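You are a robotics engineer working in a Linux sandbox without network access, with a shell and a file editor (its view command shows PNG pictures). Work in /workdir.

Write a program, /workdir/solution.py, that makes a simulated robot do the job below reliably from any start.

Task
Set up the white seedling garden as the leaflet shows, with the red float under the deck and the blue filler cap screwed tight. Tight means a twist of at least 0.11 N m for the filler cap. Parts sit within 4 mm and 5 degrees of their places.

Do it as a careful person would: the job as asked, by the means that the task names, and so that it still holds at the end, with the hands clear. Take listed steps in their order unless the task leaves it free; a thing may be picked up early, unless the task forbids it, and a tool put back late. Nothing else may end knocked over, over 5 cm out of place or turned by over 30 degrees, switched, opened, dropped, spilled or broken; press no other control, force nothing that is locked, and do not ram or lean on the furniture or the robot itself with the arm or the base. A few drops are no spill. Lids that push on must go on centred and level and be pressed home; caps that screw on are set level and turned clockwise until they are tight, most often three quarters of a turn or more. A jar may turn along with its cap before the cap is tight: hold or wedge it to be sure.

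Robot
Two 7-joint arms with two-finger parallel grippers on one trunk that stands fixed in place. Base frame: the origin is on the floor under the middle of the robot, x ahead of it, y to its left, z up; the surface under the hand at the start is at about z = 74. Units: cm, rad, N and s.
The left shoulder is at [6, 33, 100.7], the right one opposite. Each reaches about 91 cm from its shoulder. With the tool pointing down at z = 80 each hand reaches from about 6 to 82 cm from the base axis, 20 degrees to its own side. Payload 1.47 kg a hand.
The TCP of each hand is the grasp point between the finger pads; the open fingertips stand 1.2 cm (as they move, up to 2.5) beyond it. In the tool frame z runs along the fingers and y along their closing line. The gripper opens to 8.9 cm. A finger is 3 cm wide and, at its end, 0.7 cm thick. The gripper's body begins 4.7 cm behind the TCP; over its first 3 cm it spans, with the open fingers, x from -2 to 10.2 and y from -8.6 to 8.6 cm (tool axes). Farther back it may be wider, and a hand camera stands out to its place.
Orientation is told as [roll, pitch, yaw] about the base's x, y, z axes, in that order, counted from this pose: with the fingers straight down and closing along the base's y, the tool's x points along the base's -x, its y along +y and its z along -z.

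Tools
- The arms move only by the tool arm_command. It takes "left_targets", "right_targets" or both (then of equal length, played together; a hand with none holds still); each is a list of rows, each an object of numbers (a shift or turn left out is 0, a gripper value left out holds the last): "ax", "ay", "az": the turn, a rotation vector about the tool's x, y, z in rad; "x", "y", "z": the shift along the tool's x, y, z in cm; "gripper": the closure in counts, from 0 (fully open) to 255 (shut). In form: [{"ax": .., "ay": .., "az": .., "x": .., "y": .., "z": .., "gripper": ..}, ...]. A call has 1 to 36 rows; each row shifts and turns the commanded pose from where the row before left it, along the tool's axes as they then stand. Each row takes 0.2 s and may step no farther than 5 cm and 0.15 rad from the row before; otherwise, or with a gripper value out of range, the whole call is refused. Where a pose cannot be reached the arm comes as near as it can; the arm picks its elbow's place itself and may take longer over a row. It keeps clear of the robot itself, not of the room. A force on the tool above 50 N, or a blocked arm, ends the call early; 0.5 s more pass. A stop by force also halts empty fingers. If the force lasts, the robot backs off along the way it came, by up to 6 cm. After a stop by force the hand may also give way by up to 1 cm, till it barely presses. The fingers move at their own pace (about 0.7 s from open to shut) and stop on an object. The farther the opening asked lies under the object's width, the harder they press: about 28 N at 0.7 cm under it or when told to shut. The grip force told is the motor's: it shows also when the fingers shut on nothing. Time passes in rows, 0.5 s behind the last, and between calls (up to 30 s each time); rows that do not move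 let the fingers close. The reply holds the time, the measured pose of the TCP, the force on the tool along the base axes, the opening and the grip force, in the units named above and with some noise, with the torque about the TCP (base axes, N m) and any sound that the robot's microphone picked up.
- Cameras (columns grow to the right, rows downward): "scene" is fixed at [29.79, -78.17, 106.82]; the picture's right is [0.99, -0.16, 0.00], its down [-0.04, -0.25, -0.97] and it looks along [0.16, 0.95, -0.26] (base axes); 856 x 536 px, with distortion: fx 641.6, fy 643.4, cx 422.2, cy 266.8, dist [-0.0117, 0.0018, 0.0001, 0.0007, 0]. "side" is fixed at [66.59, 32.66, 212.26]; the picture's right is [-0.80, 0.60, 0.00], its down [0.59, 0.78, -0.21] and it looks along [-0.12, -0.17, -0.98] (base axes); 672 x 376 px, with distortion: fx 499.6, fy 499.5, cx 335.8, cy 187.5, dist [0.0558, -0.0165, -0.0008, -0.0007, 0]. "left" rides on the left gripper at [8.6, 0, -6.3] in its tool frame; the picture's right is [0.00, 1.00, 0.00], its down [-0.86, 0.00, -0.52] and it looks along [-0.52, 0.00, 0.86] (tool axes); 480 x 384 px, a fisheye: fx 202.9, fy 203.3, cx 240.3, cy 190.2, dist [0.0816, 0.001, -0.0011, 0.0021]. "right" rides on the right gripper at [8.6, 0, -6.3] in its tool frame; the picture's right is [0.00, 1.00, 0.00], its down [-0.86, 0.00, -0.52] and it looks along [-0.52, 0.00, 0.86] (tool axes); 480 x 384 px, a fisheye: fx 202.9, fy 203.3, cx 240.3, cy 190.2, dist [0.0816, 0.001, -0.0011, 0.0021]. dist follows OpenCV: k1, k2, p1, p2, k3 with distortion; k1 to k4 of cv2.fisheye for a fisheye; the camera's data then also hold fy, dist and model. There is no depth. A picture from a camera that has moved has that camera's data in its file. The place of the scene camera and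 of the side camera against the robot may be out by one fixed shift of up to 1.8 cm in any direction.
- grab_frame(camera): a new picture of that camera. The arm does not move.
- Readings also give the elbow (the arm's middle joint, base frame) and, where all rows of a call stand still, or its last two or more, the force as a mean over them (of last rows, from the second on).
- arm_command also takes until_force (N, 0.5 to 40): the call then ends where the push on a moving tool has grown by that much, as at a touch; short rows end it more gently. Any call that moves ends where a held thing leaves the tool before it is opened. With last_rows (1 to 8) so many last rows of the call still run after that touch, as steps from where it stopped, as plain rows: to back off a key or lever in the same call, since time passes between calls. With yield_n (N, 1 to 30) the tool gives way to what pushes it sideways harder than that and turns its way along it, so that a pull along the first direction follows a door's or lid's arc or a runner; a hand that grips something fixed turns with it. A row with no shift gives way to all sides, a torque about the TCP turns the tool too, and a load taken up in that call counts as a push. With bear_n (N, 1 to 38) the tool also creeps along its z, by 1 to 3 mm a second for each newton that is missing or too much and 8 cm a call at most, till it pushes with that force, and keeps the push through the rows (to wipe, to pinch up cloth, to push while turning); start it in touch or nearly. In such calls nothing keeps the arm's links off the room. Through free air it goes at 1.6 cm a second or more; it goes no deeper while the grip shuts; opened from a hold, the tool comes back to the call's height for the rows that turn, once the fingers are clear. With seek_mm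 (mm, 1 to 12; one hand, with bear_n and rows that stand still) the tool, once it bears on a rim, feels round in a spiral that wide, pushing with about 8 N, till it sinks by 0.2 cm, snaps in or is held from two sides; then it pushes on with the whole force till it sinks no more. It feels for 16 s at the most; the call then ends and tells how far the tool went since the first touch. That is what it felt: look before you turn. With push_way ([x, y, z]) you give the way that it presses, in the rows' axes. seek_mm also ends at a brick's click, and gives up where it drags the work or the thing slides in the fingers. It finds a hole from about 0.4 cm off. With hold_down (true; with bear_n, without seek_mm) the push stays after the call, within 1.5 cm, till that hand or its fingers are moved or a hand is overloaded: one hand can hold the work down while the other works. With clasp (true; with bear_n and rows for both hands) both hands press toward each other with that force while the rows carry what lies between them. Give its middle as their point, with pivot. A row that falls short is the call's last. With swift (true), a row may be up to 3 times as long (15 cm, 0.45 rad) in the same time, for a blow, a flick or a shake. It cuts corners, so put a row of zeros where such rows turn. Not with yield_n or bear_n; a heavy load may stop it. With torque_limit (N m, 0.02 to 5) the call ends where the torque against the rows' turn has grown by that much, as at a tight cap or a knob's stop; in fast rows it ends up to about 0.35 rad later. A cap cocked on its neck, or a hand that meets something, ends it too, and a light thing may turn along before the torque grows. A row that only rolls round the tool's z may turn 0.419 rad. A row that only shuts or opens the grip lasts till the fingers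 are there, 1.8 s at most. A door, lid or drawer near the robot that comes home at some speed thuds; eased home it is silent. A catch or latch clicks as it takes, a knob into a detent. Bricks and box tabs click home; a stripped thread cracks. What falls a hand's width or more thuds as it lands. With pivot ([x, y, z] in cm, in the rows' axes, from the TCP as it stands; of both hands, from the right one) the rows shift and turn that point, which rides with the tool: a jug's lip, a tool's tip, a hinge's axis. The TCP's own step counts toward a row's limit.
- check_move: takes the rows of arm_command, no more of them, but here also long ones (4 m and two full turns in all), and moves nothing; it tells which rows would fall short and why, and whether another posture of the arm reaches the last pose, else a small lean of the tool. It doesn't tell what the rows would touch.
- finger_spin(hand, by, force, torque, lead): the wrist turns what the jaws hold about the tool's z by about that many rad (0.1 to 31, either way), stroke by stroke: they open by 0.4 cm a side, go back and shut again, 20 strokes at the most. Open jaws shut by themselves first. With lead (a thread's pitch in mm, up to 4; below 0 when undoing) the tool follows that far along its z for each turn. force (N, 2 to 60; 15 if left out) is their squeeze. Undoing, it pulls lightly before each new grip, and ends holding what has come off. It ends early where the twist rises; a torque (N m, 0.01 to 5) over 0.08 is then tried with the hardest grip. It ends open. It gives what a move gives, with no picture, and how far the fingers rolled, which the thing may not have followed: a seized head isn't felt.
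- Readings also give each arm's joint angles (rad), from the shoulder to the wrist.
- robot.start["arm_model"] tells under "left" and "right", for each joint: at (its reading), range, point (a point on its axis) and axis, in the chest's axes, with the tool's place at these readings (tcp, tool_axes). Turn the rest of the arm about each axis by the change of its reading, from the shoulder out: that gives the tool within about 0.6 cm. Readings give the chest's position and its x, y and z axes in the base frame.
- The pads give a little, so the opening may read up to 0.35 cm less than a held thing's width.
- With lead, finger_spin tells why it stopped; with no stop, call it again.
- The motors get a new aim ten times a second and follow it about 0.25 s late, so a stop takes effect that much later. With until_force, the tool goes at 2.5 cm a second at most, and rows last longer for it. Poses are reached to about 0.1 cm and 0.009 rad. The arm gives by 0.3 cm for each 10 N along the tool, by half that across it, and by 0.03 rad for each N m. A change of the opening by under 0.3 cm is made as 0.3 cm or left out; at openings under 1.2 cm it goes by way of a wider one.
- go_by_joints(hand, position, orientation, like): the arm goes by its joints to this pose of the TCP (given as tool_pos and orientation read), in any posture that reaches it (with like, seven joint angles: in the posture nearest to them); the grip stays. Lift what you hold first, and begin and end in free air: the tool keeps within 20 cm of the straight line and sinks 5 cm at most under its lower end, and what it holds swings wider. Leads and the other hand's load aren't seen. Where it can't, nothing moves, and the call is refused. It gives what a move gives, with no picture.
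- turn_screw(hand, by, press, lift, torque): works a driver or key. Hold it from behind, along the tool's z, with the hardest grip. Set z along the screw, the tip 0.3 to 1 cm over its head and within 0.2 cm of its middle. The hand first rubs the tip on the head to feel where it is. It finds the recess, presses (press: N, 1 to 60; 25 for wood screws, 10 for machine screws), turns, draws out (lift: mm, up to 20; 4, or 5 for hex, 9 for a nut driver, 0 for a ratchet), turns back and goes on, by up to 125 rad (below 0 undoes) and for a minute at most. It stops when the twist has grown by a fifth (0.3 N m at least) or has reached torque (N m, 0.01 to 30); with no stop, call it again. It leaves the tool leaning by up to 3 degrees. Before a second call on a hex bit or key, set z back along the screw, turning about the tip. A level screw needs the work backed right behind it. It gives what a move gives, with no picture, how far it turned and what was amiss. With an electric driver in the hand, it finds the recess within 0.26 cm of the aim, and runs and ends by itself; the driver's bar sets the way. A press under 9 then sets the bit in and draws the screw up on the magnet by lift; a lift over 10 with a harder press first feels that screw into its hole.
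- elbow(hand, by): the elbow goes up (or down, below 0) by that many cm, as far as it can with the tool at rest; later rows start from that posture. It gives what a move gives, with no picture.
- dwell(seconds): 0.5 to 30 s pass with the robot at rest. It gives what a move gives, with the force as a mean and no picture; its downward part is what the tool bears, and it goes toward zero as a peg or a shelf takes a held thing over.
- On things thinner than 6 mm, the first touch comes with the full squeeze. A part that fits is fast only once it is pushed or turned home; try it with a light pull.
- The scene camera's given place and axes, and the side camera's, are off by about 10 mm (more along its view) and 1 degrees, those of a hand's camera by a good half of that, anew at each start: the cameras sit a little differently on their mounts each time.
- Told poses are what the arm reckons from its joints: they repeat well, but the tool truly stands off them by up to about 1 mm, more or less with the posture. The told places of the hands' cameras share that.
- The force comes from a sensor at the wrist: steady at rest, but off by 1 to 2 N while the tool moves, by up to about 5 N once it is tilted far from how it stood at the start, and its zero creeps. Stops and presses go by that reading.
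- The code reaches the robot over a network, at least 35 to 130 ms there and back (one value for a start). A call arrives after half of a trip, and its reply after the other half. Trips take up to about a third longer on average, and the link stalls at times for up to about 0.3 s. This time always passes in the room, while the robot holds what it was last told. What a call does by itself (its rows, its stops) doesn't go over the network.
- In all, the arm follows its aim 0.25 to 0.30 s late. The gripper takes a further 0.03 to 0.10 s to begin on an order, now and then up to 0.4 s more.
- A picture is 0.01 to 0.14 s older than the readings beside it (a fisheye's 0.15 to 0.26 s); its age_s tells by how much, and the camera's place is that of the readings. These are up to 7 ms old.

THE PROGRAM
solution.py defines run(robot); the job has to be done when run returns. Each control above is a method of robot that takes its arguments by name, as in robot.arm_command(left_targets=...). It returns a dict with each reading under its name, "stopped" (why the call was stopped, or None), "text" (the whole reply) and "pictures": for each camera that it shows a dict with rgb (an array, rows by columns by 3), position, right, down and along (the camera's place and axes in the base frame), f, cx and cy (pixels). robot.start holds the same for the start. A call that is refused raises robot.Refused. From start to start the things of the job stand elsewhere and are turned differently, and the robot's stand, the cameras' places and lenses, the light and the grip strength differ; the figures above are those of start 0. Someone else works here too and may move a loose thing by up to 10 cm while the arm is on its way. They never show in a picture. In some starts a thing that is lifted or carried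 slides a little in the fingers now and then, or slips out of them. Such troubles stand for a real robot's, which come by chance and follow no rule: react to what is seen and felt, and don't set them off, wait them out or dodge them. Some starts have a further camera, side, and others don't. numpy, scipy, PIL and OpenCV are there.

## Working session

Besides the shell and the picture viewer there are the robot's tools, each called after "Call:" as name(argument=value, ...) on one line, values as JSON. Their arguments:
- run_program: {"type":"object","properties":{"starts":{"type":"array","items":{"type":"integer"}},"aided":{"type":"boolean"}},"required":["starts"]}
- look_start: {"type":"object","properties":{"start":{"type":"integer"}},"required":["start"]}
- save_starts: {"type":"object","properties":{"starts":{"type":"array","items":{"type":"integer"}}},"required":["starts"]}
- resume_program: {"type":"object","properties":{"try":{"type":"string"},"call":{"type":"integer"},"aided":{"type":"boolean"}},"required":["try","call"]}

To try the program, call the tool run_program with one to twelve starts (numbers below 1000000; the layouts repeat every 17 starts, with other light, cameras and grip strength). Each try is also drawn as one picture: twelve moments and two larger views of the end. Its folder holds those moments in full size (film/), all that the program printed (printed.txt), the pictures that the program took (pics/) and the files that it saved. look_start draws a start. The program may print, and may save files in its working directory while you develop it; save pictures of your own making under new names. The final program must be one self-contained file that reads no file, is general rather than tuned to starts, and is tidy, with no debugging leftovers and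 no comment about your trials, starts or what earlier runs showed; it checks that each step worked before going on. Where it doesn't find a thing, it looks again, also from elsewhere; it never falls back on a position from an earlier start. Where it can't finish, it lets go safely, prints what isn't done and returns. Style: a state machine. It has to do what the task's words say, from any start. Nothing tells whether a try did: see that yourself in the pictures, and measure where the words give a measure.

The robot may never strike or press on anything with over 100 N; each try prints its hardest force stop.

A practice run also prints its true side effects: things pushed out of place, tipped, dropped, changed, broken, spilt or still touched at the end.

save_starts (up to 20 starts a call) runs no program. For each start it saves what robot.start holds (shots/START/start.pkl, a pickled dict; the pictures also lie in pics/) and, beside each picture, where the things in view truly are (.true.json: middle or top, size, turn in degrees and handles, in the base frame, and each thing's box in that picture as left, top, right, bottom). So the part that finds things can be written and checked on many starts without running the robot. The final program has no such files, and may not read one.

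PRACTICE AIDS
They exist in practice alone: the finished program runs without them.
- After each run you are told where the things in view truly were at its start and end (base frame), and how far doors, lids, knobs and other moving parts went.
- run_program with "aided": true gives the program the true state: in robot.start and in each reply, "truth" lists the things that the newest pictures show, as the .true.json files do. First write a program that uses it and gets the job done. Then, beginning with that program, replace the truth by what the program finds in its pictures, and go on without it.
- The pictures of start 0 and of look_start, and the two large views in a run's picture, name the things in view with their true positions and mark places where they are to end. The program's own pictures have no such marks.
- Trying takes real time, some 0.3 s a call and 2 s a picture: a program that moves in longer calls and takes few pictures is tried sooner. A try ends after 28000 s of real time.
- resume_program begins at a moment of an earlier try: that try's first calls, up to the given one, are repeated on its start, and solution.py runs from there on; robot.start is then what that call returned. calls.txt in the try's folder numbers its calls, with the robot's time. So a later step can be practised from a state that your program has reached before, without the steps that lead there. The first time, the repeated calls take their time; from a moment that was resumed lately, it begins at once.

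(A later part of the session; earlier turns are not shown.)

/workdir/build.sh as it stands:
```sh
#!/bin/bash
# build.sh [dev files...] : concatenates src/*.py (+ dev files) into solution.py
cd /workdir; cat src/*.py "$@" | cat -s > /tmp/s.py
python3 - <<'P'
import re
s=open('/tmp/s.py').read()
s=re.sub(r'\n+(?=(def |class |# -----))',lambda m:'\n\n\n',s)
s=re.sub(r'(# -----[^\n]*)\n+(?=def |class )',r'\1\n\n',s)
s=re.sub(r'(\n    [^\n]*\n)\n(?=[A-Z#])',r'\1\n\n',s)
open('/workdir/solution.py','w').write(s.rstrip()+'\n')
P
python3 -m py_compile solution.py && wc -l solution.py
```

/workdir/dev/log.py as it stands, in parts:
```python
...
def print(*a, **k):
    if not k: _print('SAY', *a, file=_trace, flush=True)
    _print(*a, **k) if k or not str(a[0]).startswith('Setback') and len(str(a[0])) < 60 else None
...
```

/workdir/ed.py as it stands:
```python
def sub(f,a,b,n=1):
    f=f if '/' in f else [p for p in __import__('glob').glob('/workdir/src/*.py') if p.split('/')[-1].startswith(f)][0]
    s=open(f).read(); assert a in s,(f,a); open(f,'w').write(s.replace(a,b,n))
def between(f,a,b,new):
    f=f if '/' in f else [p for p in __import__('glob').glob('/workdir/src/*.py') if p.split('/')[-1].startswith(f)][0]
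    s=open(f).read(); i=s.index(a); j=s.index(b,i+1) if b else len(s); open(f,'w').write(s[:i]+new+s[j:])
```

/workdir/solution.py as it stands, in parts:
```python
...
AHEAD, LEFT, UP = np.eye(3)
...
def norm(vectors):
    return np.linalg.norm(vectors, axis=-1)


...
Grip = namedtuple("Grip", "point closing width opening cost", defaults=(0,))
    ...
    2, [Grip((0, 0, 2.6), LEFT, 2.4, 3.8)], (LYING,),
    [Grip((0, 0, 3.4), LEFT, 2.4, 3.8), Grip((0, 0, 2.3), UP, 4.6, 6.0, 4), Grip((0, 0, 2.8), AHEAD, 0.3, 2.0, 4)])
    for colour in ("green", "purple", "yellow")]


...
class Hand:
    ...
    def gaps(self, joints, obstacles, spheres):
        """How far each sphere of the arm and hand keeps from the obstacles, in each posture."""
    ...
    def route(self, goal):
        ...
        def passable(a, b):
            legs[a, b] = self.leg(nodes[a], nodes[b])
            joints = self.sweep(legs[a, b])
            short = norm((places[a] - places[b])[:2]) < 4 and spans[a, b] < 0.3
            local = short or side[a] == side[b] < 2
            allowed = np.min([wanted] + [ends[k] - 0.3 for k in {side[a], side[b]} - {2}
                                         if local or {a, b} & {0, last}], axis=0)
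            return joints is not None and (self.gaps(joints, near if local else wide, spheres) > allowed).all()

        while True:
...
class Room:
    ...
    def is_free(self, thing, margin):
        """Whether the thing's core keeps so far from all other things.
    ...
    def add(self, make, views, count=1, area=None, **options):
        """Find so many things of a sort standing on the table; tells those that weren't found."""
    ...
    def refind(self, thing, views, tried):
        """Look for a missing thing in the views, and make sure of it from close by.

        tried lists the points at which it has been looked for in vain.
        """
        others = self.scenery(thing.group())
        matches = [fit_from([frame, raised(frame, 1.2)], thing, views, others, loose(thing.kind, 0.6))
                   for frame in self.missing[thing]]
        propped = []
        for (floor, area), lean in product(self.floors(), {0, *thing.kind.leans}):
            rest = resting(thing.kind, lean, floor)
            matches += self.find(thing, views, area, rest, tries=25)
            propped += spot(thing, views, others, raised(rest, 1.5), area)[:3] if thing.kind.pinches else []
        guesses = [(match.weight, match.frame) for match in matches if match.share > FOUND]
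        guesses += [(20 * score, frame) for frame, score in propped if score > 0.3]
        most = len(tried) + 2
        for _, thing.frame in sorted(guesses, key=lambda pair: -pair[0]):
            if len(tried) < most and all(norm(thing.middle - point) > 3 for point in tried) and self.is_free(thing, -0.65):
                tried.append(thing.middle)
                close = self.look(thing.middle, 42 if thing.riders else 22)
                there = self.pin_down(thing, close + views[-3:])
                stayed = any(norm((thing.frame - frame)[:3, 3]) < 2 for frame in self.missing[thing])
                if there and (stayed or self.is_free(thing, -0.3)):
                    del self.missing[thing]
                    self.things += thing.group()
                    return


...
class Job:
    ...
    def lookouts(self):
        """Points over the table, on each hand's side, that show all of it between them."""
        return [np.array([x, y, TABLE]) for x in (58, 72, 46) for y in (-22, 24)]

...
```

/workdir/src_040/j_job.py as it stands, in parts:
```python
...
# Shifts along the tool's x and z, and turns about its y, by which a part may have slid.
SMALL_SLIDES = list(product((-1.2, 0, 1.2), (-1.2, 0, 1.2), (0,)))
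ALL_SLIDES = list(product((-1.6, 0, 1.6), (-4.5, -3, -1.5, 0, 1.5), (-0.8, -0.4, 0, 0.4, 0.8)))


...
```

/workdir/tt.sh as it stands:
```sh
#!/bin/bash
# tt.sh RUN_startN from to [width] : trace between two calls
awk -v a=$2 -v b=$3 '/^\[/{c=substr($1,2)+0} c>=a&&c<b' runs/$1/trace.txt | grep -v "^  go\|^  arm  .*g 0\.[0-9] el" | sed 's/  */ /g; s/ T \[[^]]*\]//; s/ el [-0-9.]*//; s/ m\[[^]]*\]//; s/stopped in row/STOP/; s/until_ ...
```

```bash
cd /workdir && cat src/j_job.py; cat dev/log.py dev/drop.py
```

```text
# ---------------------------------------------------------------- the state machine

TOUCH, TIGHT, SEATED, LEEWAY = 4.0, 0.2, 0.4, 0.25
MOST_SETBACKS, MOST_STROKES = 7, 40
# The cap would lift the deck, unless it is first turned back so far past where it was set on.
UNHOOK = 0.25
# Where to aim in turn, against the seat, when a part lands on a rim.
FEEL = ((0, 0), (0.15, 0), (-0.15, 0), (0, 0.15), (0, -0.15), (0.3, 0), (-0.3, 0))
# Shifts along the tool's x and z, and turns about its y, by which a part may have slid.
SMLONG_SLIDES = [(x, 0, 0) for x in (-9, -7, -5, -3, 3, 5, 7, 9)]
ALL_SLIDES = list(product((-1.2, 0, 1.2), (-1.2, 0, 1.2), (0,)))
ALL_SLIDES = list(product((-1.6, 0, 1.6), (-4.5, -3, -1.5, 0, 1.5), (-0.8, -0.4, 0, 0.4, 0.8)))


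class Job:
    """Each state is a method that returns the next state; a Setback leads to recover."""

    def __init__(self, robot):
        self.room = Room(robot)
        self.mirages, self.setbacks, self.record = [], 0, 0
        self.step = self.part = self.plan = self.origin = self.held = self.heading = None
        self.targets, self.views, self.misses, self.strokes, self.usual_share = [], [], 0, 0, 1.0

    def run(self, state):
        while state:
            try:
                state = state()
            except (Setback, self.room.robot.Refused) as trouble:
                print(f"Setback: {trouble}")
                self.setbacks += 1
                state = self.recover if self.setbacks < MOST_SETBACKS else self.finish

    @property
    def hand(self):
        return self.plan.hand

    @property
    def destination(self):
        return self.room.seat_of(self.step)

    @property
    def blind(self):
        """Whether the held part hides its base from the hand's camera, or that looks too flat."""
        return self.step.long or self.plan.hold[2, :3] @ CAMERA_SIGHT > -0.4

    def open_steps(self):
        """The steps that are still to do, stage by stage."""
        stages = ([step for step in stage if step.name not in self.room.placed] for stage in STAGES)
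        return [stage for stage in stages if stage]

    def lookouts(self):
        """Points over the table, on each hand's side, that show all of it between them."""
        return [np.array([x, y, TABLE]) for x in (58, 72, 46) for y in (-22, 24)]

    # Finding the parts

    def survey(self):
        """Find all things on the table, and how the hands' cameras sit."""
        room = self.room
        room.things, room.unknown, views = [], UNSURVEYED, list(room.first_views)
        for hand, point in zip((room.right, room.left), self.lookouts()[2 * (self.setbacks % 3):]):
            views += hand.look_round(point, 44, (0, hand.arm.sign * np.pi / 2, np.pi))
            hand.rest()
        deck, tank = Thing(DECK), Thing(TANK)
        for deck.frame, _ in spot(deck, views, [], STANDING, room.top)[:1]:
            room.orient(deck, views[2:3], with_mount(1.0))
        room.things.append(deck)
        room.calibrate(room.right, deck, views, 1.0)
        room.calibrate(room.left, deck, views, 0.1)
        room.find_table([view for view in views if view.hand is room.left])
        if room.add(lambda: Thing(BAR), views) + room.add(lambda: tank, views) + room.add(loaded_rack, views):
            raise Setback("the tank, the lamp bar or the rack isn't to be seen")
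        room.orient(tank, views, standing(0.3))
        behind = (tank.frame[0, 3] + 5, room.top[0, 1] - 10), room.top[1]
        room.add(leaflet, views, 2, behind, yaws=np.arange(-1.8, -1.3, 0.05))
        room.unknown = []
        for hand in room.hands:
            close = hand.look_round(deck.frame[:3, 3], 22, np.arange(4) * np.pi / 2)
            hand.rest()
            room.calibrate(hand, deck, close, 0.1, 0.3)
            views += close
        for kind, count in ((FLOAT, 1), (CAP, 1), (CUP, 3), (PLUG, 3), (DOME, 3)):
            room.missing.update((part, []) for part in room.add(lambda: Thing(kind), views, count))
        room.map_strangers(views)
        room.tank = room.placed["tank"] = tank
        self.setbacks = 0
        return self.choose

    def search(self):
        """Look for what is missing: first round where it was last known, then all over."""
        room, views, tried = self.room, [], {}
        last = [np.r_[thing.middle[:2], TABLE] for thing, haunts in room.missing.items() if haunts]
        for point, distance in [(point, 34) for point in last[:1]] + [(point, 44) for point in self.lookouts()]:
            views = views[-3:] + room.look(point, distance)
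            if views:
                room.take_stock(views)
                for thing in list(room.missing):
                    room.refind(thing, views, tried.setdefault(thing, list(self.mirages)))
            if not room.missing:
                return self.examine if self.plan and self.hand.riders else self.choose
        print(f"The {next(iter(room.missing)).name} is nowhere to be seen.")
        return self.finish

    # Taking a part to its seat

    def choose(self):
        """Take up the next open step, with the part last handled or the one with farthest to go."""
        room = self.room
        if room.missing:
            return self.search
        if not self.open_steps():
            return self.finish
        options = [(step, part) for step in self.open_steps()[0] for part in room.things
                   if part.kind is step.kind and part not in room.placed.values()]
        for step, part in options:
            if step.kind is not CAP and is_at(part, room.seat_of(step)):
                part.mount(room.placed[step.base], step.seat)
                room.placed[step.name] = part
                return self.choose
        options.sort(key=lambda option: -norm((room.seat_of(option[0]) - option[1].frame)[:3, 3]))
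        strays = [option for option in options if option[1] is self.part]
        others = [option for option in options if option[1] is not self.part]
        for plan in filter(None, chain(plans_for(room, strays), plans_for(room, others))):
            self.plan, self.part, self.step = plan._replace(leeway=LEEWAY), plan.part, plan.step
            return self.approach
        _, part = (strays + others)[0]
        print(f"No hand has a way to take the {part.name} from where it seems to be.")
        self.mirages.append(part.middle)
        room.miss(part)
        return self.reconsider()

    def approach(self):
        """Bring the open hand over the part, and see whether it is still there."""
        room, hand, part = self.room, self.hand, self.part
        hand.other.rest()
        if self.plan.slide is None and self.step.base and self.blind:
            seat = self.destination
            views = hand.look_round(seat[:3, 3], 20, yaw_of(seat) + np.array([0, np.pi]))
            room.refit(room.tank, views or room.look(seat[:3, 3], 26), 0.5)
        way = way_to_part(self.plan, room.obstacles(hand, [part]))
        if np.isinf(way.cost):
            return self.reconsider()
        part.frame = way.frame
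        hand.set_opening(self.plan.grip.opening)
        hand.travel(way.joints)
        self.views = [hand.picture()]
        room.refit(part, self.views, 0.5)
        return self.grasp if self.plan.slide is None else self.draw

    def grasp(self):
        """Reach in with another look on the way, close the fingers and lift the part."""
        room, hand, part = self.room, self.hand, self.part
        grip, hold = self.plan.grip, self.plan.hold
        hand.shift(raised(part.frame @ hold, 7.5))
        for height in (3.5, 0):
            if hand.shift(raised(part.frame @ hold, height), until_force=TOUCH):
                raise Setback(f"the hand met something on its way to the {part.name}")
            self.views.append(hand.picture())
            room.refit(part, self.views, 0.1)
        hand.shift(part.frame @ hold)
        if part.lies_flat:
            hand.shift(raised(hand.frame, -0.5), step=0.1, until_force=2)
            hand.shift(raised(hand.frame, 0.1))
        hand.set_opening(0)
        if abs(hand.opening - grip.width + 0.15) > 0.45:
            raise Setback(f"the fingers didn't close on the {part.name}")
        self.origin, self.misses, self.usual_share = part.frame, 0, 1.0
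        self.targets = [self.step, *places_aside(room, part), aside(part.kind, part.frame)]
        part.mount(hand)
        part.local = pose((0, -carry(part.local, grip.point)[1], 0)) @ part.local
        if part.kind is CAP and self.step.base and is_at(part, raised(self.destination, 0.35)):
            return self.tighten
        if hand.shift(raised(hand.frame, PICK_RISE), step=2.5) or not hand.grips:
            raise Setback(f"the {part.name} didn't come along")
        return self.carry

    def carry(self):
        """Bring the part over the first of its targets that it can reach as it is held."""
        room, hand = self.room, self.hand
        self.held = self.part.local
        for target in self.targets:
            for drop in np.arange(target.drop, max(target.drop, target.fall) + 0.1, 0.7):
                self.step = target._replace(drop=drop)
                plan = self.plan._replace(step=self.step, hold=inverse(self.held))
                way = way_to_seat(plan, room.obstacles(hand))
                if np.isfinite(way.cost):
                    self.heading = pose(rotation=self.destination[:3, :3].T @ way.frame[:3, :3])
                    with suppress(Unreachable):
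                        hand.travel(way.joints)
                        return self.aim if target.base else self.put_down
        raise Setback(f"there is no way to put the {self.part.name} anywhere")

    def goal(self, height):
        """The tool's pose that holds the part so high over its seat."""
        seat = self.destination @ pose((*FEEL[self.misses % len(FEEL)], 0)) @ self.heading
        return raised(seat, height) @ inverse(self.part.local)

    def height(self):
        """How far the held part is above where the fingers should bring it."""
        return (self.part.frame - self.destination)[2, 3] - self.step.drop

    def fit_load(self, views, others, slides):
        """The matches of the held part where it is thought to be, and where it may have slid."""
        hand, part = self.hand, self.part
        held, slides = (HELD_LONG, slides + LONG_SLIDES) if part.kind in (DECK, BAR) else (HELD, slides)
        kept = fit(part, views, others, held, hand.frame)
        if min(kept.share, kept.crosswise) > 0.75:
            return kept, kept
        frames = [hand.frame @ nudge((x, 0, z, 0, swing, 0)) @ part.local for x, z, swing in slides]
        return kept, fit_from(frames, part, views, others, np.maximum(SLID, held), hand.frame)

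    def aim(self):
        """Measure the seat, and the part in the fingers, and line them up."""
        room, hand, part, step = self.room, self.hand, self.part, self.step
        views = []
        for doubt in (0.5, 0.1):
            views.append(hand.picture())
            part.local = self.held
            if not hand.grips:
                raise Setback(f"the {part.name} isn't in the hand")
            kept, slid = self.fit_load([view.carried() for view in views], [], SMALL_SLIDES)
            if kept.share < min(self.usual_share - 0.15, max(0.45, slid.share - 0.22)):
                self.usual_share = kept.share
                raise Setback(f"the {part.name} seems to have slid in the fingers")
            if kept.share > (0.55 if step.long else 0.7):
                part.frame = kept.frame
            if not self.blind:
                room.refit(room.tank, views, doubt)
            if hand.shift(self.goal(max(step.lead, step.drop) + 0.7), until_force=TOUCH):
                raise Setback(f"the {part.name} met something over its seat")
        return self.seat

    def seat(self):
        """Lower the part into its seat; if it stays on a rim, aim anew, a little to one side."""
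        hand, step = self.hand, self.step
        hand.shift(self.goal(step.drop - 0.4 * bool(step.push)), step=0.2, until_force=TOUCH)
        if step.push:
            seek = {"seek_mm": step.seek} if step.seek and self.height() > SEATED else {}
            hand.press(step.push, **seek)
            hand.ease()
        if not hand.grips:
            raise Setback(f"the {step.name} slipped out")
        if -0.3 < self.height() < (SEATED if step.push else max(SEATED, (step.lead - step.drop) / 2)):
            self.strokes = 0
            return self.tighten if step.kind is CAP else self.release
        if step.kind is CAP:
            hand.swing(self.part.middle, UNHOOK, 0.09)
        hand.shift(raised(hand.frame, step.lead + 2.5 - step.drop - self.height()), step=0.5)
        self.misses += 1
        if self.misses == len(FEEL):
            raise Setback(f"the {step.name} doesn't go in")
        return self.examine if self.misses == (1 if step.seek else 3) else self.aim

    def tighten(self):
        """Turn the cap clockwise, stroke by stroke, bearing down so that the tank stays put."""
        room, hand, cap = self.room, self.hand, self.part
        grip, hold = self.plan.grip, self.plan.hold
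        centre = self.destination[:3, 3] + 0.15 * UP
        obstacles = room.obstacles(hand, room.tank.group())
        for self.strokes in range(self.strokes + 1, self.strokes + MOST_STROKES):
            slack, first = hand.twist(centre), hand.frame
            angle = hand.swing_room(centre, -1, hand.beads(), obstacles) + 0.3
            if angle < 0 and hand.swing(centre, angle, 0.09, torque_limit=0.15, **hand.bearing(6)):
                for _ in range(7):
                    hand.swing(centre, -0.06, 0.03, **hand.bearing(6))
                    if hand.twist(centre) - slack > TIGHT:
                        hand.ease()
                        if self.strokes > 1:
                            return self.release
                        hand.swing(centre, yaw_of(first @ inverse(hand.frame)) % (2 * np.pi) + UNHOOK, 0.09)
                        raise Setback("the cap is cocked on its neck")
            hand.ease()
            hand.set_opening(grip.width + RELEASE_ROOM)
            hand.shift(upright(*centre, yaw_of(cap.frame)) @ hold)
            hand.swing(centre, hand.swing_room(centre, 1, hand.beads(), obstacles), 0.14)
            hand.shift(upright(*centre, yaw_of(cap.frame)) @ hold)
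            hand.set_opening(0)
            cap.local = inverse(hold)
            if not hand.grips:
                break
        self.let_go()
        raise Setback("the cap doesn't get tight")

    def let_go(self):
        hand = self.hand
        hand.set_opening(self.plan.grip.width + RELEASE_ROOM)
        self.part.mount(None)
        hand.shift(raised(hand.frame, 7), step=2)

    def release(self):
        self.let_go()
        self.part.mount(self.room.placed[self.step.base], self.step.seat)
        return self.check

    def check(self):
        """See that the part has its seat; at a stage's end, that all in sight still have theirs.

        The domes get their last check before the lamp bar shades them.
< truncated lines 301-349 >
...rame
        hand.shift(pose(plan.slide) @ start, step=0.4, **hand.bearing(8))
        part.frame = pose((hand.frame - start)[:3, 3] * (1, 1, 0)) @ part.frame
        hand.shift(raised(hand.frame, PICK_RISE))
        self.room.refit(part, [hand.picture()], 0.8)
        return self.reconsider()

    def reconsider(self):
        """Choose anew after a move that brought no part to its seat."""
        self.setbacks += 1
        return self.choose if self.setbacks < MOST_SETBACKS else self.finish

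    def put_down(self):
        """Set the part on the table, and see how it comes to rest."""
        hand = self.hand
        self.misses = 0
        hand.shift(self.goal(self.step.drop + 3))
        hand.shift(self.goal(self.step.drop - 1), step=0.3, until_force=TOUCH)
        hand.ease()
        self.let_go()
        self.room.miss(self.part)
        return self.reconsider()

    def recover(self):
        """Get the hand clear. A held part is carried on, or put down; any other is looked for."""
        room, part = self.room, self.part
        if not room.tank:
            return self.survey
        if self.plan and self.hand.riders and self.hand.grips:
            self.hand.shift(raised(self.hand.frame, 3), until_force=8)
            if room.missing:
                return self.search
            if self.misses >= len(FEEL) or self.setbacks > 2:
                self.targets = [target for target in self.targets if not target.base] or self.targets
            return self.examine
        if self.plan and part not in room.placed.values():
            if self.hand.opening < self.plan.grip.width + 0.3:
                self.hand.set_opening(self.plan.grip.width + RELEASE_ROOM)
            if self.hand.frame[2, 3] < part.middle[2] + 8:
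                self.hand.shift(raised(self.hand.frame, 8), until_force=8)
            if self.hand.riders:
                room.miss(part, self.origin, self.destination)
            elif part in room.things:
                room.miss(part)
        return self.choose

    def finish(self):
        """Leave the hands empty and clear, and tell what isn't done."""
        troubles = (Setback, self.room.robot.Refused)
        for hand in self.room.hands:
            with suppress(*troubles):
                if hand.riders:
                    hand.shift(raised(hand.frame, TABLE - self.part.floor), step=0.5, until_force=TOUCH)
                    self.let_go()
        for hand in sorted(self.room.hands, key=lambda hand: -hand.frame[0, 3]):
            with suppress(*troubles):
                hand.rest()
        left = [step.name for stage in self.open_steps() for step in stage]
        print("Not done: " + ", ".join(left) if left else "The garden is set up.")


def run(robot):
    job = Job(robot)
    job.run(job.survey)
import pickle, os, traceback, time, io, base64, zlib
np.set_printoptions(precision=2, suppress=True, linewidth=200)
LOG, SNAPS, DEV = [], {}, {'job': None, 'stop': None}
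_trace = open('trace.txt', 'w')
def note(*a): print(*a, file=_trace, flush=True)
def six(f): return np.r_[f[:3, 3], np.degrees(turn_of(f))]
KINDS = {k.name: k for k in [TANK, DECK, FLOAT, CAP, CUP, PLUG, DOME, POST, BAR, RACK, STAND, SHEET] + MARKERS}
def room_state(room):
    ix = lambda b: None if b is None else b.side if isinstance(b, Hand) else room.things.index(b) if b in room.things else None
    return dict(things=[(t.name, ix(t.base), t.local if ix(t.base) is not None else t.frame) for t in room.things], top=room.top,
                hands=[(h.correction, h.doubt, h.wood, h.home) for h in room.hands])
def set_room(room, s):
    room.things = [Thing(KINDS[n]) for n, _, _ in s['things']]; room.top = s['top']; room.unknown = []; room.missing = {}; room.placed = {}; room.tank = next((t for t in room.things if t.kind is TANK), None)
    for h, (h.correction, h.doubt, h.wood, h.home) in zip(room.hands, s['hands']): h.riders = []
    for t, (_, b, local) in zip(room.things, s['things']):
        t.mount(None if b is None else getattr(room, b) if isinstance(b, str) else room.things[b], local)
def plain(r): return {k: v for k, v in r.items() if k not in ('pictures', 'text')}
class _P(pickle.Pickler):
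    def persistent_id(s, o):
        if isinstance(o, type) and globals().get(o.__name__) is o: return 'class ' + o.__name__
        if isinstance(o, Kind): return 'kind ' + o.name
        if isinstance(o, Hand): return 'hand ' + o.side
        if isinstance(o, View): return 'none -'
def snapshot(job):
    room = job.room; f = io.BytesIO()
    _P(f).dump(({k: v for k, v in vars(job).items() if k not in ('room', 'views')}, {k: v for k, v in vars(room).items() if k not in ('robot', 'readings', 'left', 'right', 'hands')},
                [{k: v for k, v in vars(h).items() if k not in ('room', 'arm')} for h in room.hands]))
    return dict(blob=f.getvalue(), start=DEV['start'], readings=plain(room.readings))
def restore(robot, s):
    DEV['start'] = s['start']
    room = Room.__new__(Room); room.robot, room.readings = robot, s['start']
    room.left, room.right = room.hands = [Hand(room, side) for side in HANDS]
    room.readings = {**s['readings'], 'stopped': None}
    class U(pickle.Unpickler):
        def persistent_load(s, i):
            a, b = i.split(' ', 1)
            return globals()[b] if a == 'class' else KINDS[b] if a == 'kind' else getattr(room, b) if a == 'hand' else None
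    j, r, hs = U(io.BytesIO(s['blob'])).load()
    job = Job.__new__(Job); job.room, job.views = room, []; vars(job).update(j); vars(room).update(r)
    for h, d in zip(room.hands, hs): vars(h).update(d)
    if 'placed' in j: room.placed = j['placed']
    return job
class Counted:
    def __init__(s, robot): s.r, s.n, s.start, s.Refused = robot, 0, robot.start, robot.Refused
    def __getattr__(s, name):
        def f(**a):
            s.n += 1
            r = getattr(s.r, name)(**a)
            if name == 'grab_frame': DEV['truth'] = r.get('truth')
            return r
        return f
_view_init = View.__init__
def _logged(self, hand, picture):
    _view_init(self, hand, picture)
    self.number = len(LOG)
    LOG.append((hand.side, plain(hand.room.readings), dict(picture, truth=DEV.get('truth')), room_state(hand.room)))
    note(f'  pic {self.number}')
View.__init__ = _logged
_call = Room.call
def _told(self, control, **a):
    t = self.readings['time_s']; s = _call(self, control, **a); r = self.readings
    side = a.get('hand') or ('left' if 'left_targets' in a else 'right')
    if control == 'go_by_joints':
        note(f"  go {side} {np.array(a['position'])} q {np.array(r[side+'_joint angles'])} dq {np.abs(np.array(r[side+'_joint angles'])-a['like']).max():.2f} dp {norm(np.array(r[side+'_tool_pos'])-a['position']):.2f} w {r[side+'_gripper_width']} {r['time_s']-t:.1f}s {s or ''}")
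    elif control == 'dwell' and DEV.get('state') == 'tighten' and r[DEV['job'].hand.side + '_torque'][2] > 0.05:
        note('  dwell', r[DEV['job'].hand.side + '_wrist_force'], r[DEV['job'].hand.side + '_torque'])
    elif control != 'dwell':
        o = {k: v for k, v in a.items() if not k.endswith('targets') and k not in ('push_way', 'pivot')}
        note(f"  {control[:3]} {o or ''} {r[side+'_tool_pos']} m{(getattr(self, side).frame - getattr(self, side).aim)[:3, 3]} F {r[side+'_wrist_force']} T {r[side+'_torque']} w {r[side+'_gripper_width']} g {r[side+'_grip_force']} el {np.array(r[side+'_elbow'])[1]} {r['time_s']-t:.1f}s {(s or '')[:17] + (s or '')[28:90]}".replace(', ', ','))
    extra = [(k, v) for k, v in r.items() if k not in ('pictures', 'text', 'stopped', 'time_s', 'truth') and not k.startswith(('left', 'right', 'chest', 'stopped'))]
    if extra and extra != DEV.get('extra'): note('     !', extra)
    DEV['extra'] = extra
    if any('leant' in k for k, _ in extra): _print('LEANT', extra[0][0])
    if DEV.get('text'): note(r['text'])
    return s
Room.call = _told
TRUE = {'tank': ('tank', 3.5), 'deck': ('deck', 1.1), 'float': ('float', 4.1), 'net cup': ('cup', 2.5), 'plug': ('plug', 2.6), 'dome': ('dome', 2.3), 'post': ('post', 8.5), 'marker': ('marker', 2.3)}
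def error(thing, frame):
    k = TRUE.get(thing.name if 'marker' not in thing.name else 'marker'); T = DEV.get('truth')
    if not k or not T: return ''
    T = T['things'] if isinstance(T, dict) else T
    e = [carry(frame, (0, 0, k[1])) - t['centre'] for t in T if k[0] in t['name']]
    return f' e {min(e, key=norm).round(1)}' if e and min(map(norm, e)) < 4 else ''
_fit = fit
def fit(thing, views, others, spread, pivot=None, alone=False):
    m = _fit(thing, views, others, spread, pivot, alone)
    if DEV['job'] and DEV.get('state') not in ('survey', 'search') and not DEV.get('quiet') and not (np.ndim(spread) == 1 and spread[0] == 0.05):
        p = thing.frame if pivot is None else pivot
        d = inverse(p) @ m.frame @ inverse(thing.frame) @ p
        note(f"    fit {thing.name} {m.share:.2f} {m.hits:.0f} d {six(d)}{error(thing, m.frame)}")
    return m
_fit_from = fit_from
def fit_from(frames, thing, views, others, spread, pivot=None):
    DEV['quiet'] = True; m = _fit_from(frames, thing, views, others, spread, pivot); DEV['quiet'] = False
    p = thing.frame if pivot is None else pivot
    note(f"    best {thing.name} {m.share:.2f} {m.hits:.0f} d {six(inverse(p) @ m.frame @ inverse(thing.frame) @ p)} lean {lean_of(m.frame):.2f}{error(thing, m.frame)}")
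    return m
_find = Room.find
def find(self, thing, views, area, rest=STANDING, **o):
    r = _find(self, thing, views, area, rest, **o)
    if r: note(f"    find {thing.name} lean {lean_of(rest):.1f} z {rest[2, 3]:.0f}", *[f"{m.weight:.0f}{m.frame[:2, 3].round(1)}" for m in sorted(r, key=lambda m: -m.weight)[:3]])
    return r
Room.find = find
_seated = Room.is_seated
def is_seated(self, part, views):
    r = _seated(self, part, views)
    if not r: note('    DOUBT', part.name, len(views))
    return r
Room.is_seated = is_seated
_pin = Room.pin_down
def pin_down(self, thing, views):
    r = _pin(self, thing, views); note('    PIN', thing.name, r, thing.middle, f'lean {lean_of(thing.frame):.2f}', error(thing, thing.frame)); return r
Room.pin_down = pin_down
_print = print
def print(*a, **k):
    if not k: _print('SAY', *a, file=_trace, flush=True)
    _print(*a, **k) if k or not str(a[0]).startswith('Setback') and len(str(a[0])) < 60 else None
def dump():
    pickle.dump(LOG, open('log.pkl', 'wb')); pickle.dump(SNAPS, open('snaps.pkl', 'wb'))
def traced(name):
    inner = getattr(Job, name)
    def state(job):
        n = job.room.robot.n + DEV.get('offset', 0); DEV['state'] = name
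        SNAPS[n, name] = snapshot(job)
        if DEV['stop'] and DEV['stop'](job, name): return None
        o = f"[{n}] {name.upper()} t={job.room.readings['time_s']:.0f}"
        if name == 'approach': o += f" {(job.step or job.part).name} {job.part.frame[:2,3]} {job.hand.side} tilt {lean_of(job.plan.hold @ pose(rotation=TOOL_DOWN)):.2f}{'' if not job.step or job.step.base else ' ASIDE'}{'' if job.plan.slide is None else ' DRAW'}"
        if name in ('release', 'tighten'): o += f" off {six(inverse(job.room.seat_of(job.step)) @ job.part.frame)}"
        note(o)
        return inner(job)
    state.__name__ = name
    setattr(Job, name, state)
for _n in 'survey choose approach grasp carry aim seat tighten release check search recover examine put_down draw finish'.split():
    if hasattr(Job, _n): traced(_n)
RESUME = None
def run(robot):
    robot = Counted(robot); t0 = time.process_time()
    try:
        if RESUME:
            (DEV['offset'], name), s = pickle.loads(zlib.decompress(base64.b64decode(RESUME))); job = restore(robot, s)
        else:
            DEV['start'] = plain(robot.start); job = Job(robot); name = 'survey'
        DEV['job'] = job
        job.run(getattr(job, name))
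    except Exception:
        traceback.print_exc()
    note('cpu', time.process_time() - t0)
    dump()
# practice hook: let go of some parts on purpose during their carry, or grip them off their planned hold
def _rng():
    if 'rng' not in DEV:
        r = DEV['rng'] = np.random.default_rng(int(abs(sum(DEV['start']['left_joint angles']) * 1e6 + LOG[0][2]['rgb'].sum())) if LOG else 1)
        groups = [[s.name for s in st] for st in STAGES]
        picks = r.choice(len(groups), size=NDROPS + NSLIDES, replace=False, p=np.array(WEIGHTS) / sum(WEIGHTS))
        names = [str(r.choice(groups[k])) for k in picks]
        DEV['drops'], DEV['slides'] = names[:NDROPS], names[NDROPS:]
        note('HOOK plan', DEV['drops'], DEV['slides'])
    return DEV['rng']
NDROPS, NSLIDES, WEIGHTS = 0, 5, [1, 1, 1, 1, 1, 1, 1, 1, 1]
_travel = Hand.travel
def travel(self, goal):
    job = DEV['job']; r = _rng()
    if self.riders and DEV['state'] == 'carry' and job.step.base and job.step.name in DEV['drops']:
        stops = np.vstack([self.joints, self.route(goal)]); DEV['drops'].remove(job.step.name)
        places = self.arm.tools(stops)[:, :3, 3]; s = np.r_[0, np.cumsum(norm(np.diff(places, axis=0)) + 1e-3)]
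        mid = r.uniform(0.05, .95) * s[-1]; half = min(mid, s[-1] - mid, r.uniform(3, 9)); u = mid - half; k = max(np.searchsorted(s, u), 1)
        for joints in list(stops[1:k]) + [np.array([np.interp(u, s, c) for c in stops.T])]:
            tool = self.arm.tools(joints[None])[0]
            self.room.call("go_by_joints", hand=self.side, position=tool[:3, 3].tolist(), orientation=Rotation.from_matrix(tool[:3, :3] @ TOOL_DOWN).as_euler("xyz").tolist(), like=joints.tolist())
            self.trail.append(joints)
        way = (np.array([np.interp(mid + half, s, c) for c in places.T]) - tool[:3, 3]) / 5; way[2] = max(way[2], 0)
        d = dict(zip('xyz', (self.frame[:3, :3].T @ way).tolist()))
        note('HOOK drop', job.step.name, 'at', job.part.middle + 2.5 * way, 'speed', round(5 * norm(way)))
        self.command([d, d, d, {**d, 'gripper': int(np.interp(self.opening + 2, *GRIP_COUNTS))}, d]); self.set_opening(0); self.aim = self.frame
        raise Setback(f"the {self.side} arm was stopped, or lost its load, on its way")
    _travel(self, goal)
Hand.travel = travel
_open_to = Hand.set_opening
def set_opening(self, opening):
    job = DEV['job']; r = _rng()
    if opening == 0 and DEV['state'] == 'grasp': DEV['fake'] = None
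    if opening == 0 and DEV['state'] == 'grasp' and job.step.name in DEV['slides']:
        DEV['slides'].remove(job.step.name); first = self.frame
        off = pose((0, 0, r.uniform(0, 0.6))) @ first @ nudge((r.uniform(-1, 1), 0, 0, 0, r.uniform(-.2, .2), 0)); off = raised(off, 1.6 * norm(turn_of(inverse(first) @ off)))
        self.shift(off, until_force=3); DEV['fake'] = inverse(first) @ job.part.frame
        note('HOOK slide', job.step.name, six(inverse(self.frame) @ first))
    _open_to(self, opening)
Hand.set_opening = set_opening
_carry = Job.carry
def _fooled(job):
    if DEV.get('fake') is not None: job.part.local = DEV.pop('fake')
    return _carry(job)
_fooled.__name__ = 'carry'
Job.carry = _fooled
```

```bash
cd /workdir && python3 - <<'P'
from ed import *
sub('j','''SMLONG_SLIDES = [(x, 0, 0) for x in (-9, -7, -5, -3, 3, 5, 7, 9)]
ALL_SLIDES = list(product((-1.2, 0, 1.2), (-1.2, 0, 1.2), (0,)))
''','''SMALL_SLIDES = list(product((-1.2, 0, 1.2), (-1.2, 0, 1.2), (0,)))
LONG_SLIDES = [(x, 0, 0) for x in (-9, -7, -5, -3, 3, 5, 7, 9)]
''')
P
sed -n 1,16p src/j_job.py; sed -n 295,355p src/j_job.py; diff src_040/j_job.py src/j_job.py
cat > names.py <<'P'
# undefined and unused names in a file
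import ast,sys,builtins,symtable
f=sys.argv[1] if len(sys.argv)>1 else 'solution.py'
s=open(f).read(); t=ast.parse(s)
top=symtable.symtable(s,f,'exec')
g={x.get_name() for x in top.get_symbols() if x.is_assigned() or x.is_imported() or x.is_namespace()}
used=set()
def walk(tb):
    for x in tb.get_symbols():
        if x.is_referenced() and (x.is_global() or tb is top):
            used.add(x.get_name())
            if x.get_name() not in g and not hasattr(builtins,x.get_name()): print('UNDEFINED',x.get_name(),'in',tb.get_name())
        if tb.get_type()=='function' and x.is_local() and not x.is_referenced() and not x.get_name().startswith(('_','.')) and x.get_name()!='self':
            def ref(c): return any(y.get_name()==x.get_name() and y.is_free() for y in c.get_symbols()) or any(ref(d) for d in c.get_children())
            if not any(ref(c) for c in tb.get_children()): print('unused local',x.get_name(),'in',tb.get_name())
    for c in tb.get_children(): walk(c)
walk(top)
print('unused globals',sorted(g-used))
attrs={n.attr for n in ast.walk(t) if isinstance(n,ast.Attribute) and isinstance(n.ctx,ast.Load)}
meths={m.name for c in t.body if isinstance(c,ast.ClassDef) for m in c.body if isinstance(m,ast.FunctionDef)}
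stored={n.attr for n in ast.walk(t) if isinstance(n,ast.Attribute) and isinstance(n.ctx,ast.Store)}
print('unused methods',sorted(meths-attrs),'unread attrs',sorted(stored-attrs))
print('long lines',[(i+1,len(l)) for i,l in enumerate(s.split('\n')) if len(l)>110])
P
./build.sh && python3 names.py
```

```text
# ---------------------------------------------------------------- the state machine

TOUCH, TIGHT, SEATED, LEEWAY = 4.0, 0.2, 0.4, 0.25
MOST_SETBACKS, MOST_STROKES = 7, 40
# The cap would lift the deck, unless it is first turned back so far past where it was set on.
UNHOOK = 0.25
# Where to aim in turn, against the seat, when a part lands on a rim.
FEEL = ((0, 0), (0.15, 0), (-0.15, 0), (0, 0.15), (0, -0.15), (0.3, 0), (-0.3, 0))
# Shifts along the tool's x and z, and turns about its y, by which a part may have slid.
SMALL_SLIDES = list(product((-1.2, 0, 1.2), (-1.2, 0, 1.2), (0,)))
LONG_SLIDES = [(x, 0, 0) for x in (-9, -7, -5, -3, 3, 5, 7, 9)]
ALL_SLIDES = list(product((-1.6, 0, 1.6), (-4.5, -3, -1.5, 0, 1.5), (-0.8, -0.4, 0, 0.4, 0.8)))


        return self.check

    def check(self):
        """See that the part has its seat; at a stage's end, that all in sight still have theirs.

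        The domes get their last check before the lamp bar shades them.
        """
        room, part, kind = self.room, self.part, self.step.kind
        views, stage_done = [self.hand.picture()], len(self.open_steps()[0]) == 1
        room.placed[self.step.name] = part
        room.refit(room.tank, views, 0.4)
        if stage_done or not room.is_seated(part, views):
            tall = kind in (POST, BAR)
            views += room.look(room.tank.middle + 4 * UP, 30 if tall else 24,
                               (-0.6, 0.6), 0.55 if kind is FLOAT else 0.8,
                               wrap(yaw_of(room.tank.frame) + np.pi / 2, np.pi))
            room.refit(room.tank, views, 0.1)
            kinds = [FLOAT, *MARKERS, POST, DOME if kind is POST else BAR] if tall else [kind]
            for name, other in list(room.placed.items()):
                if other.kind in kinds and not room.is_seated(other, views):
                    room.miss(room.placed.pop(name))
        if room.missing:
            raise Setback(f"the {next(iter(room.missing)).name} isn't in its seat")
        if len(room.placed) > self.record:
            self.record, self.setbacks, self.mirages = len(room.placed), 0, []
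        return self.choose

    # Mending what went wrong

    def examine(self):
        """Have the other hand's camera tell how the part sits in the fingers."""
        room, hand, part = self.room, self.hand, self.part
        own = hand.picture()
        views = room.look(part.middle, 24, (-1.2, -0.4, 0.4, 1.2), 1.0)
        hand.other.rest()
        others = room.scenery([part]) + hand.solids(hand.joints)
        kept, slid = self.fit_load([own] + views, others, ALL_SLIDES)
        if not hand.grips:
            raise Setback(f"the {part.name} isn't in the hand")
        if slid.share > max(kept.share + 0.08, FOUND):
            part.frame = slid.frame
            self.usual_share = fit(part, [own], [], HELD, hand.frame).share
        elif kept.share > FOUND:
            part.frame = kept.frame
        if views and self.blind:
            room.refit(room.tank, views, 0.3)
        return self.carry

    def draw(self):
        """Press on a part that the fingers can't get round, and slide it into the open."""
        hand, part, plan = self.hand, self.part, self.plan
        hand.shift(raised(part.frame @ plan.hold, 2), until_force=TOUCH)
        if not hand.shift(raised(part.frame @ plan.hold, -2), step=0.2, until_force=TOUCH):
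            raise Setback(f"the fingers didn't come down on the {part.name}")
        start = hand.frame
        hand.shift(pose(plan.slide) @ start, step=0.4, **hand.bearing(8))
        part.frame = pose((hand.frame - start)[:3, 3] * (1, 1, 0)) @ part.frame
        hand.shift(raised(hand.frame, PICK_RISE))
        self.room.refit(part, [hand.picture()], 0.8)
        return self.reconsider()

12a13
> LONG_SLIDES = [(x, 0, 0) for x in (-9, -7, -5, -3, 3, 5, 7, 9)]
206c207
<         held = HELD_LONG if part.kind in (DECK, BAR) else HELD
---
>         held, slides = (HELD_LONG, slides + LONG_SLIDES) if part.kind in (DECK, BAR) else (HELD, slides)
208c209
<         if kept.share > 0.75:
---
>         if min(kept.share, kept.crosswise) > 0.75:
2107 solution.py
unused local k in loft
unused local x in lathe
unused local y in lathe
unused local frame in placed
unused local origin in solids
unused local views in spot
unused local scenery in spot
unused local score in spot
unused local views in __init__
unused local cube in __init__
unused local grid in __init__
unused local scenery in __init__
unused local scenery in look_at
unused local but in scenery
unused local more in obstacles
unused local kind in in_holes
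unused local z in in_holes
unused local lead in in_holes
unused local options in in_holes
unused local rest in places_aside
unused local x in places_aside
unused local y in places_aside
unused local path in best_way
unused local frame in best_way
unused globals ['AHEAD', 'MARKER_WIDTHS', 'SOCKET_TOP', 'run']
unused methods ['__init__'] unread attrs []
long lines [(349, 115), (1079, 111), (1477, 123), (1790, 112)]
```

```bash
cd /workdir && cat > names.py <<'P'
# undefined and unused names in a file
import ast,sys,builtins
f=sys.argv[1] if len(sys.argv)>1 else 'solution.py'
s=open(f).read(); t=ast.parse(s)
def stores(n):
    o=set()
    for x in ast.walk(n):
        if isinstance(x,ast.Name) and not isinstance(x.ctx,ast.Load): o.add(x.id)
        if isinstance(x,ast.arg): o.add(x.arg)
        if isinstance(x,(ast.FunctionDef,ast.ClassDef)) and x is not n: o.add(x.name)
        if isinstance(x,ast.ExceptHandler) and x.name: o.add(x.name)
        if isinstance(x,ast.alias): o.add((x.asname or x.name).split('.')[0])
    return o
loads=lambda n:{x.id for x in ast.walk(n) if isinstance(x,ast.Name) and isinstance(x.ctx,ast.Load)}
g=set(); seen=[]
for n in t.body:
    if isinstance(n,(ast.FunctionDef,ast.ClassDef)): new={n.name}
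    elif isinstance(n,ast.Assign): new=set().union(*map(stores,n.targets))
    else: new=stores(n)
    if new&g: print('TWICE',new&g)
    g|=new
for n in t.body:
    for fn in ([m for m in n.body if isinstance(m,ast.FunctionDef)] if isinstance(n,ast.ClassDef) else [n]):
        for x in loads(fn)-stores(fn)-g-set(dir(builtins)): print('UNDEFINED',x,'line',fn.lineno)
        if isinstance(fn,ast.FunctionDef):
            for x in stores(fn)-loads(fn)-{'_','self'}: print('unused local',x,'in',fn.name)
            for x in stores(fn)&g: print('shadows',x,'in',fn.name)
print('unused globals',sorted(g-loads(t)))
attrs={n.attr for n in ast.walk(t) if isinstance(n,ast.Attribute) and isinstance(n.ctx,ast.Load)}
meths={m.name for c in t.body if isinstance(c,ast.ClassDef) for m in c.body if isinstance(m,ast.FunctionDef)}
stored={n.attr for n in ast.walk(t) if isinstance(n,ast.Attribute) and isinstance(n.ctx,ast.Store)}
print('unused methods',sorted(meths-attrs),'unread attrs',sorted(stored-attrs))
print('long lines',[(i+1,len(l)) for i,l in enumerate(s.split('\n')) if len(l)>110])
P
python3 - <<'P'
from ed import *
sub('d','''    [Grip((0, 0, 3.4), LEFT, 2.4, 3.8), Grip((0, 0, 2.3), UP, 4.6, 6.0, 4), Grip((0, 0, 2.8), AHEAD, 0.3, 2.0, 4)])
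''','''    [Grip((0, 0, 3.4), LEFT, 2.4, 3.8), Grip((0, 0, 2.3), UP, 4.6, 6.0, 4),
     Grip((0, 0, 2.8), AHEAD, 0.3, 2.0, 4)])
''')
sub('g','''            return joints is not None and (self.gaps(joints, near if local else wide, spheres) > allowed).all()
''','''            obstacles = near if local else wide
            return joints is not None and (self.gaps(joints, obstacles, spheres) > allowed).all()
''')
sub('h','''            if len(tried) < most and all(norm(thing.middle - point) > 3 for point in tried) and self.is_free(thing, -0.65):
''','''            untried = all(norm(thing.middle - point) > 3 for point in tried)
            if len(tried) < most and untried and self.is_free(thing, -0.65):
''')
sub('j','''        for point, distance in [(point, 34) for point in last[:1]] + [(point, 44) for point in self.lookouts()]:
''','''        for point, distance in chain(product(last[:1], [34]), product(self.lookouts(), [44])):
''')
P
./build.sh && python3 names.py; grep -n "NDROPS, NSLIDES" dev/drop.py; sed -i 's/^NDROPS, NSLIDES, WEIGHTS = .*/NDROPS, NSLIDES, WEIGHTS = 0, 5, [1, 3, 1, 1, 1, 1, 1, 1, 3]/' dev/drop.py; ./build.sh dev/log.py dev/drop.py; ./tt.sh 041_start174 0 2000 200 | grep -n "lamp bar" | head -20
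```

```text
2110 solution.py
shadows painted in __init__
unused local score in spot
shadows spot in detours
unused globals ['run']
unused methods ['__init__'] unread attrs []
long lines []
11:NDROPS, NSLIDES, WEIGHTS = 0, 5, [1, 1, 1, 1, 1, 1, 1, 1, 1]
2354 solution.py
4:HOOK plan [] ['deck', "net cup at the float's end", 'filler cap', 'lamp bar', "post at the float's end"]
12: find lamp bar lean 0.0 z 74 690[51.3 4.9]
814:[824] APPROACH t=1189 lamp bar [51.33 4.85] left tilt 0.00
819: fit lamp bar 0.94 166 d [ 0.04 -0.03 0. 0. 0. -0.17]
823: fit lamp bar 0.93 306 d [-0.02 -0.01 0. 0. 0. 0.03]
826: fit lamp bar 0.91 393 d [-0.01 -0. 0. 0. 0. 0.01]
828:HOOK slide lamp bar [-0.56 -0.01 0.58 -0.12 -8.71 0.12]
834: fit lamp bar 0.68 57 d [-0.02 0.02 0.59 0.01 -5.98 -0.22]
835: best lamp bar 0.72 62 d [ 1.1 0.04 0.9 -0.38 -7.42 0.12] lean 0.13
838: fit lamp bar 0.75 126 d [-0.02 -0.01 0.59 0.17 -5.85 -0.15]
850: fit lamp bar 0.41 221 d [-0.02 0.04 0.11 0.28 -2.55 0.66]
851: best lamp bar 0.47 255 d [-0.62 0.03 0.03 0.23 -2.58 0.67] lean 0.05
871: fit lamp bar 0.36 197 d [-0.04 0.05 0.06 0.04 -0.01 0.01]
872: best lamp bar 0.41 224 d [-0.56 0.05 -0.01 0.11 -0. 0.04] lean 0.05
877: fit lamp bar 0.93 81 d [-0. 0.01 0.12 -0.03 0.12 0. ]
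880: fit lamp bar 0.87 148 d [-0. 0. 0.09 -0.03 0.2 0.01]
890: fit lamp bar 0.88 75 d [-0. 0. 0.1 0.11 -1.9 -0.11]
893: fit lamp bar 0.82 137 d [-0. 0. 0.03 0.29 -1.19 -0.3 ]
903: fit lamp bar 0.87 74 d [-0. 0.02 0.04 -0.01 -0.33 -0.17]
906: fit lamp bar 0.87 145 d [-0. 0.01 0.05 0.03 -0.38 -0.14]
```

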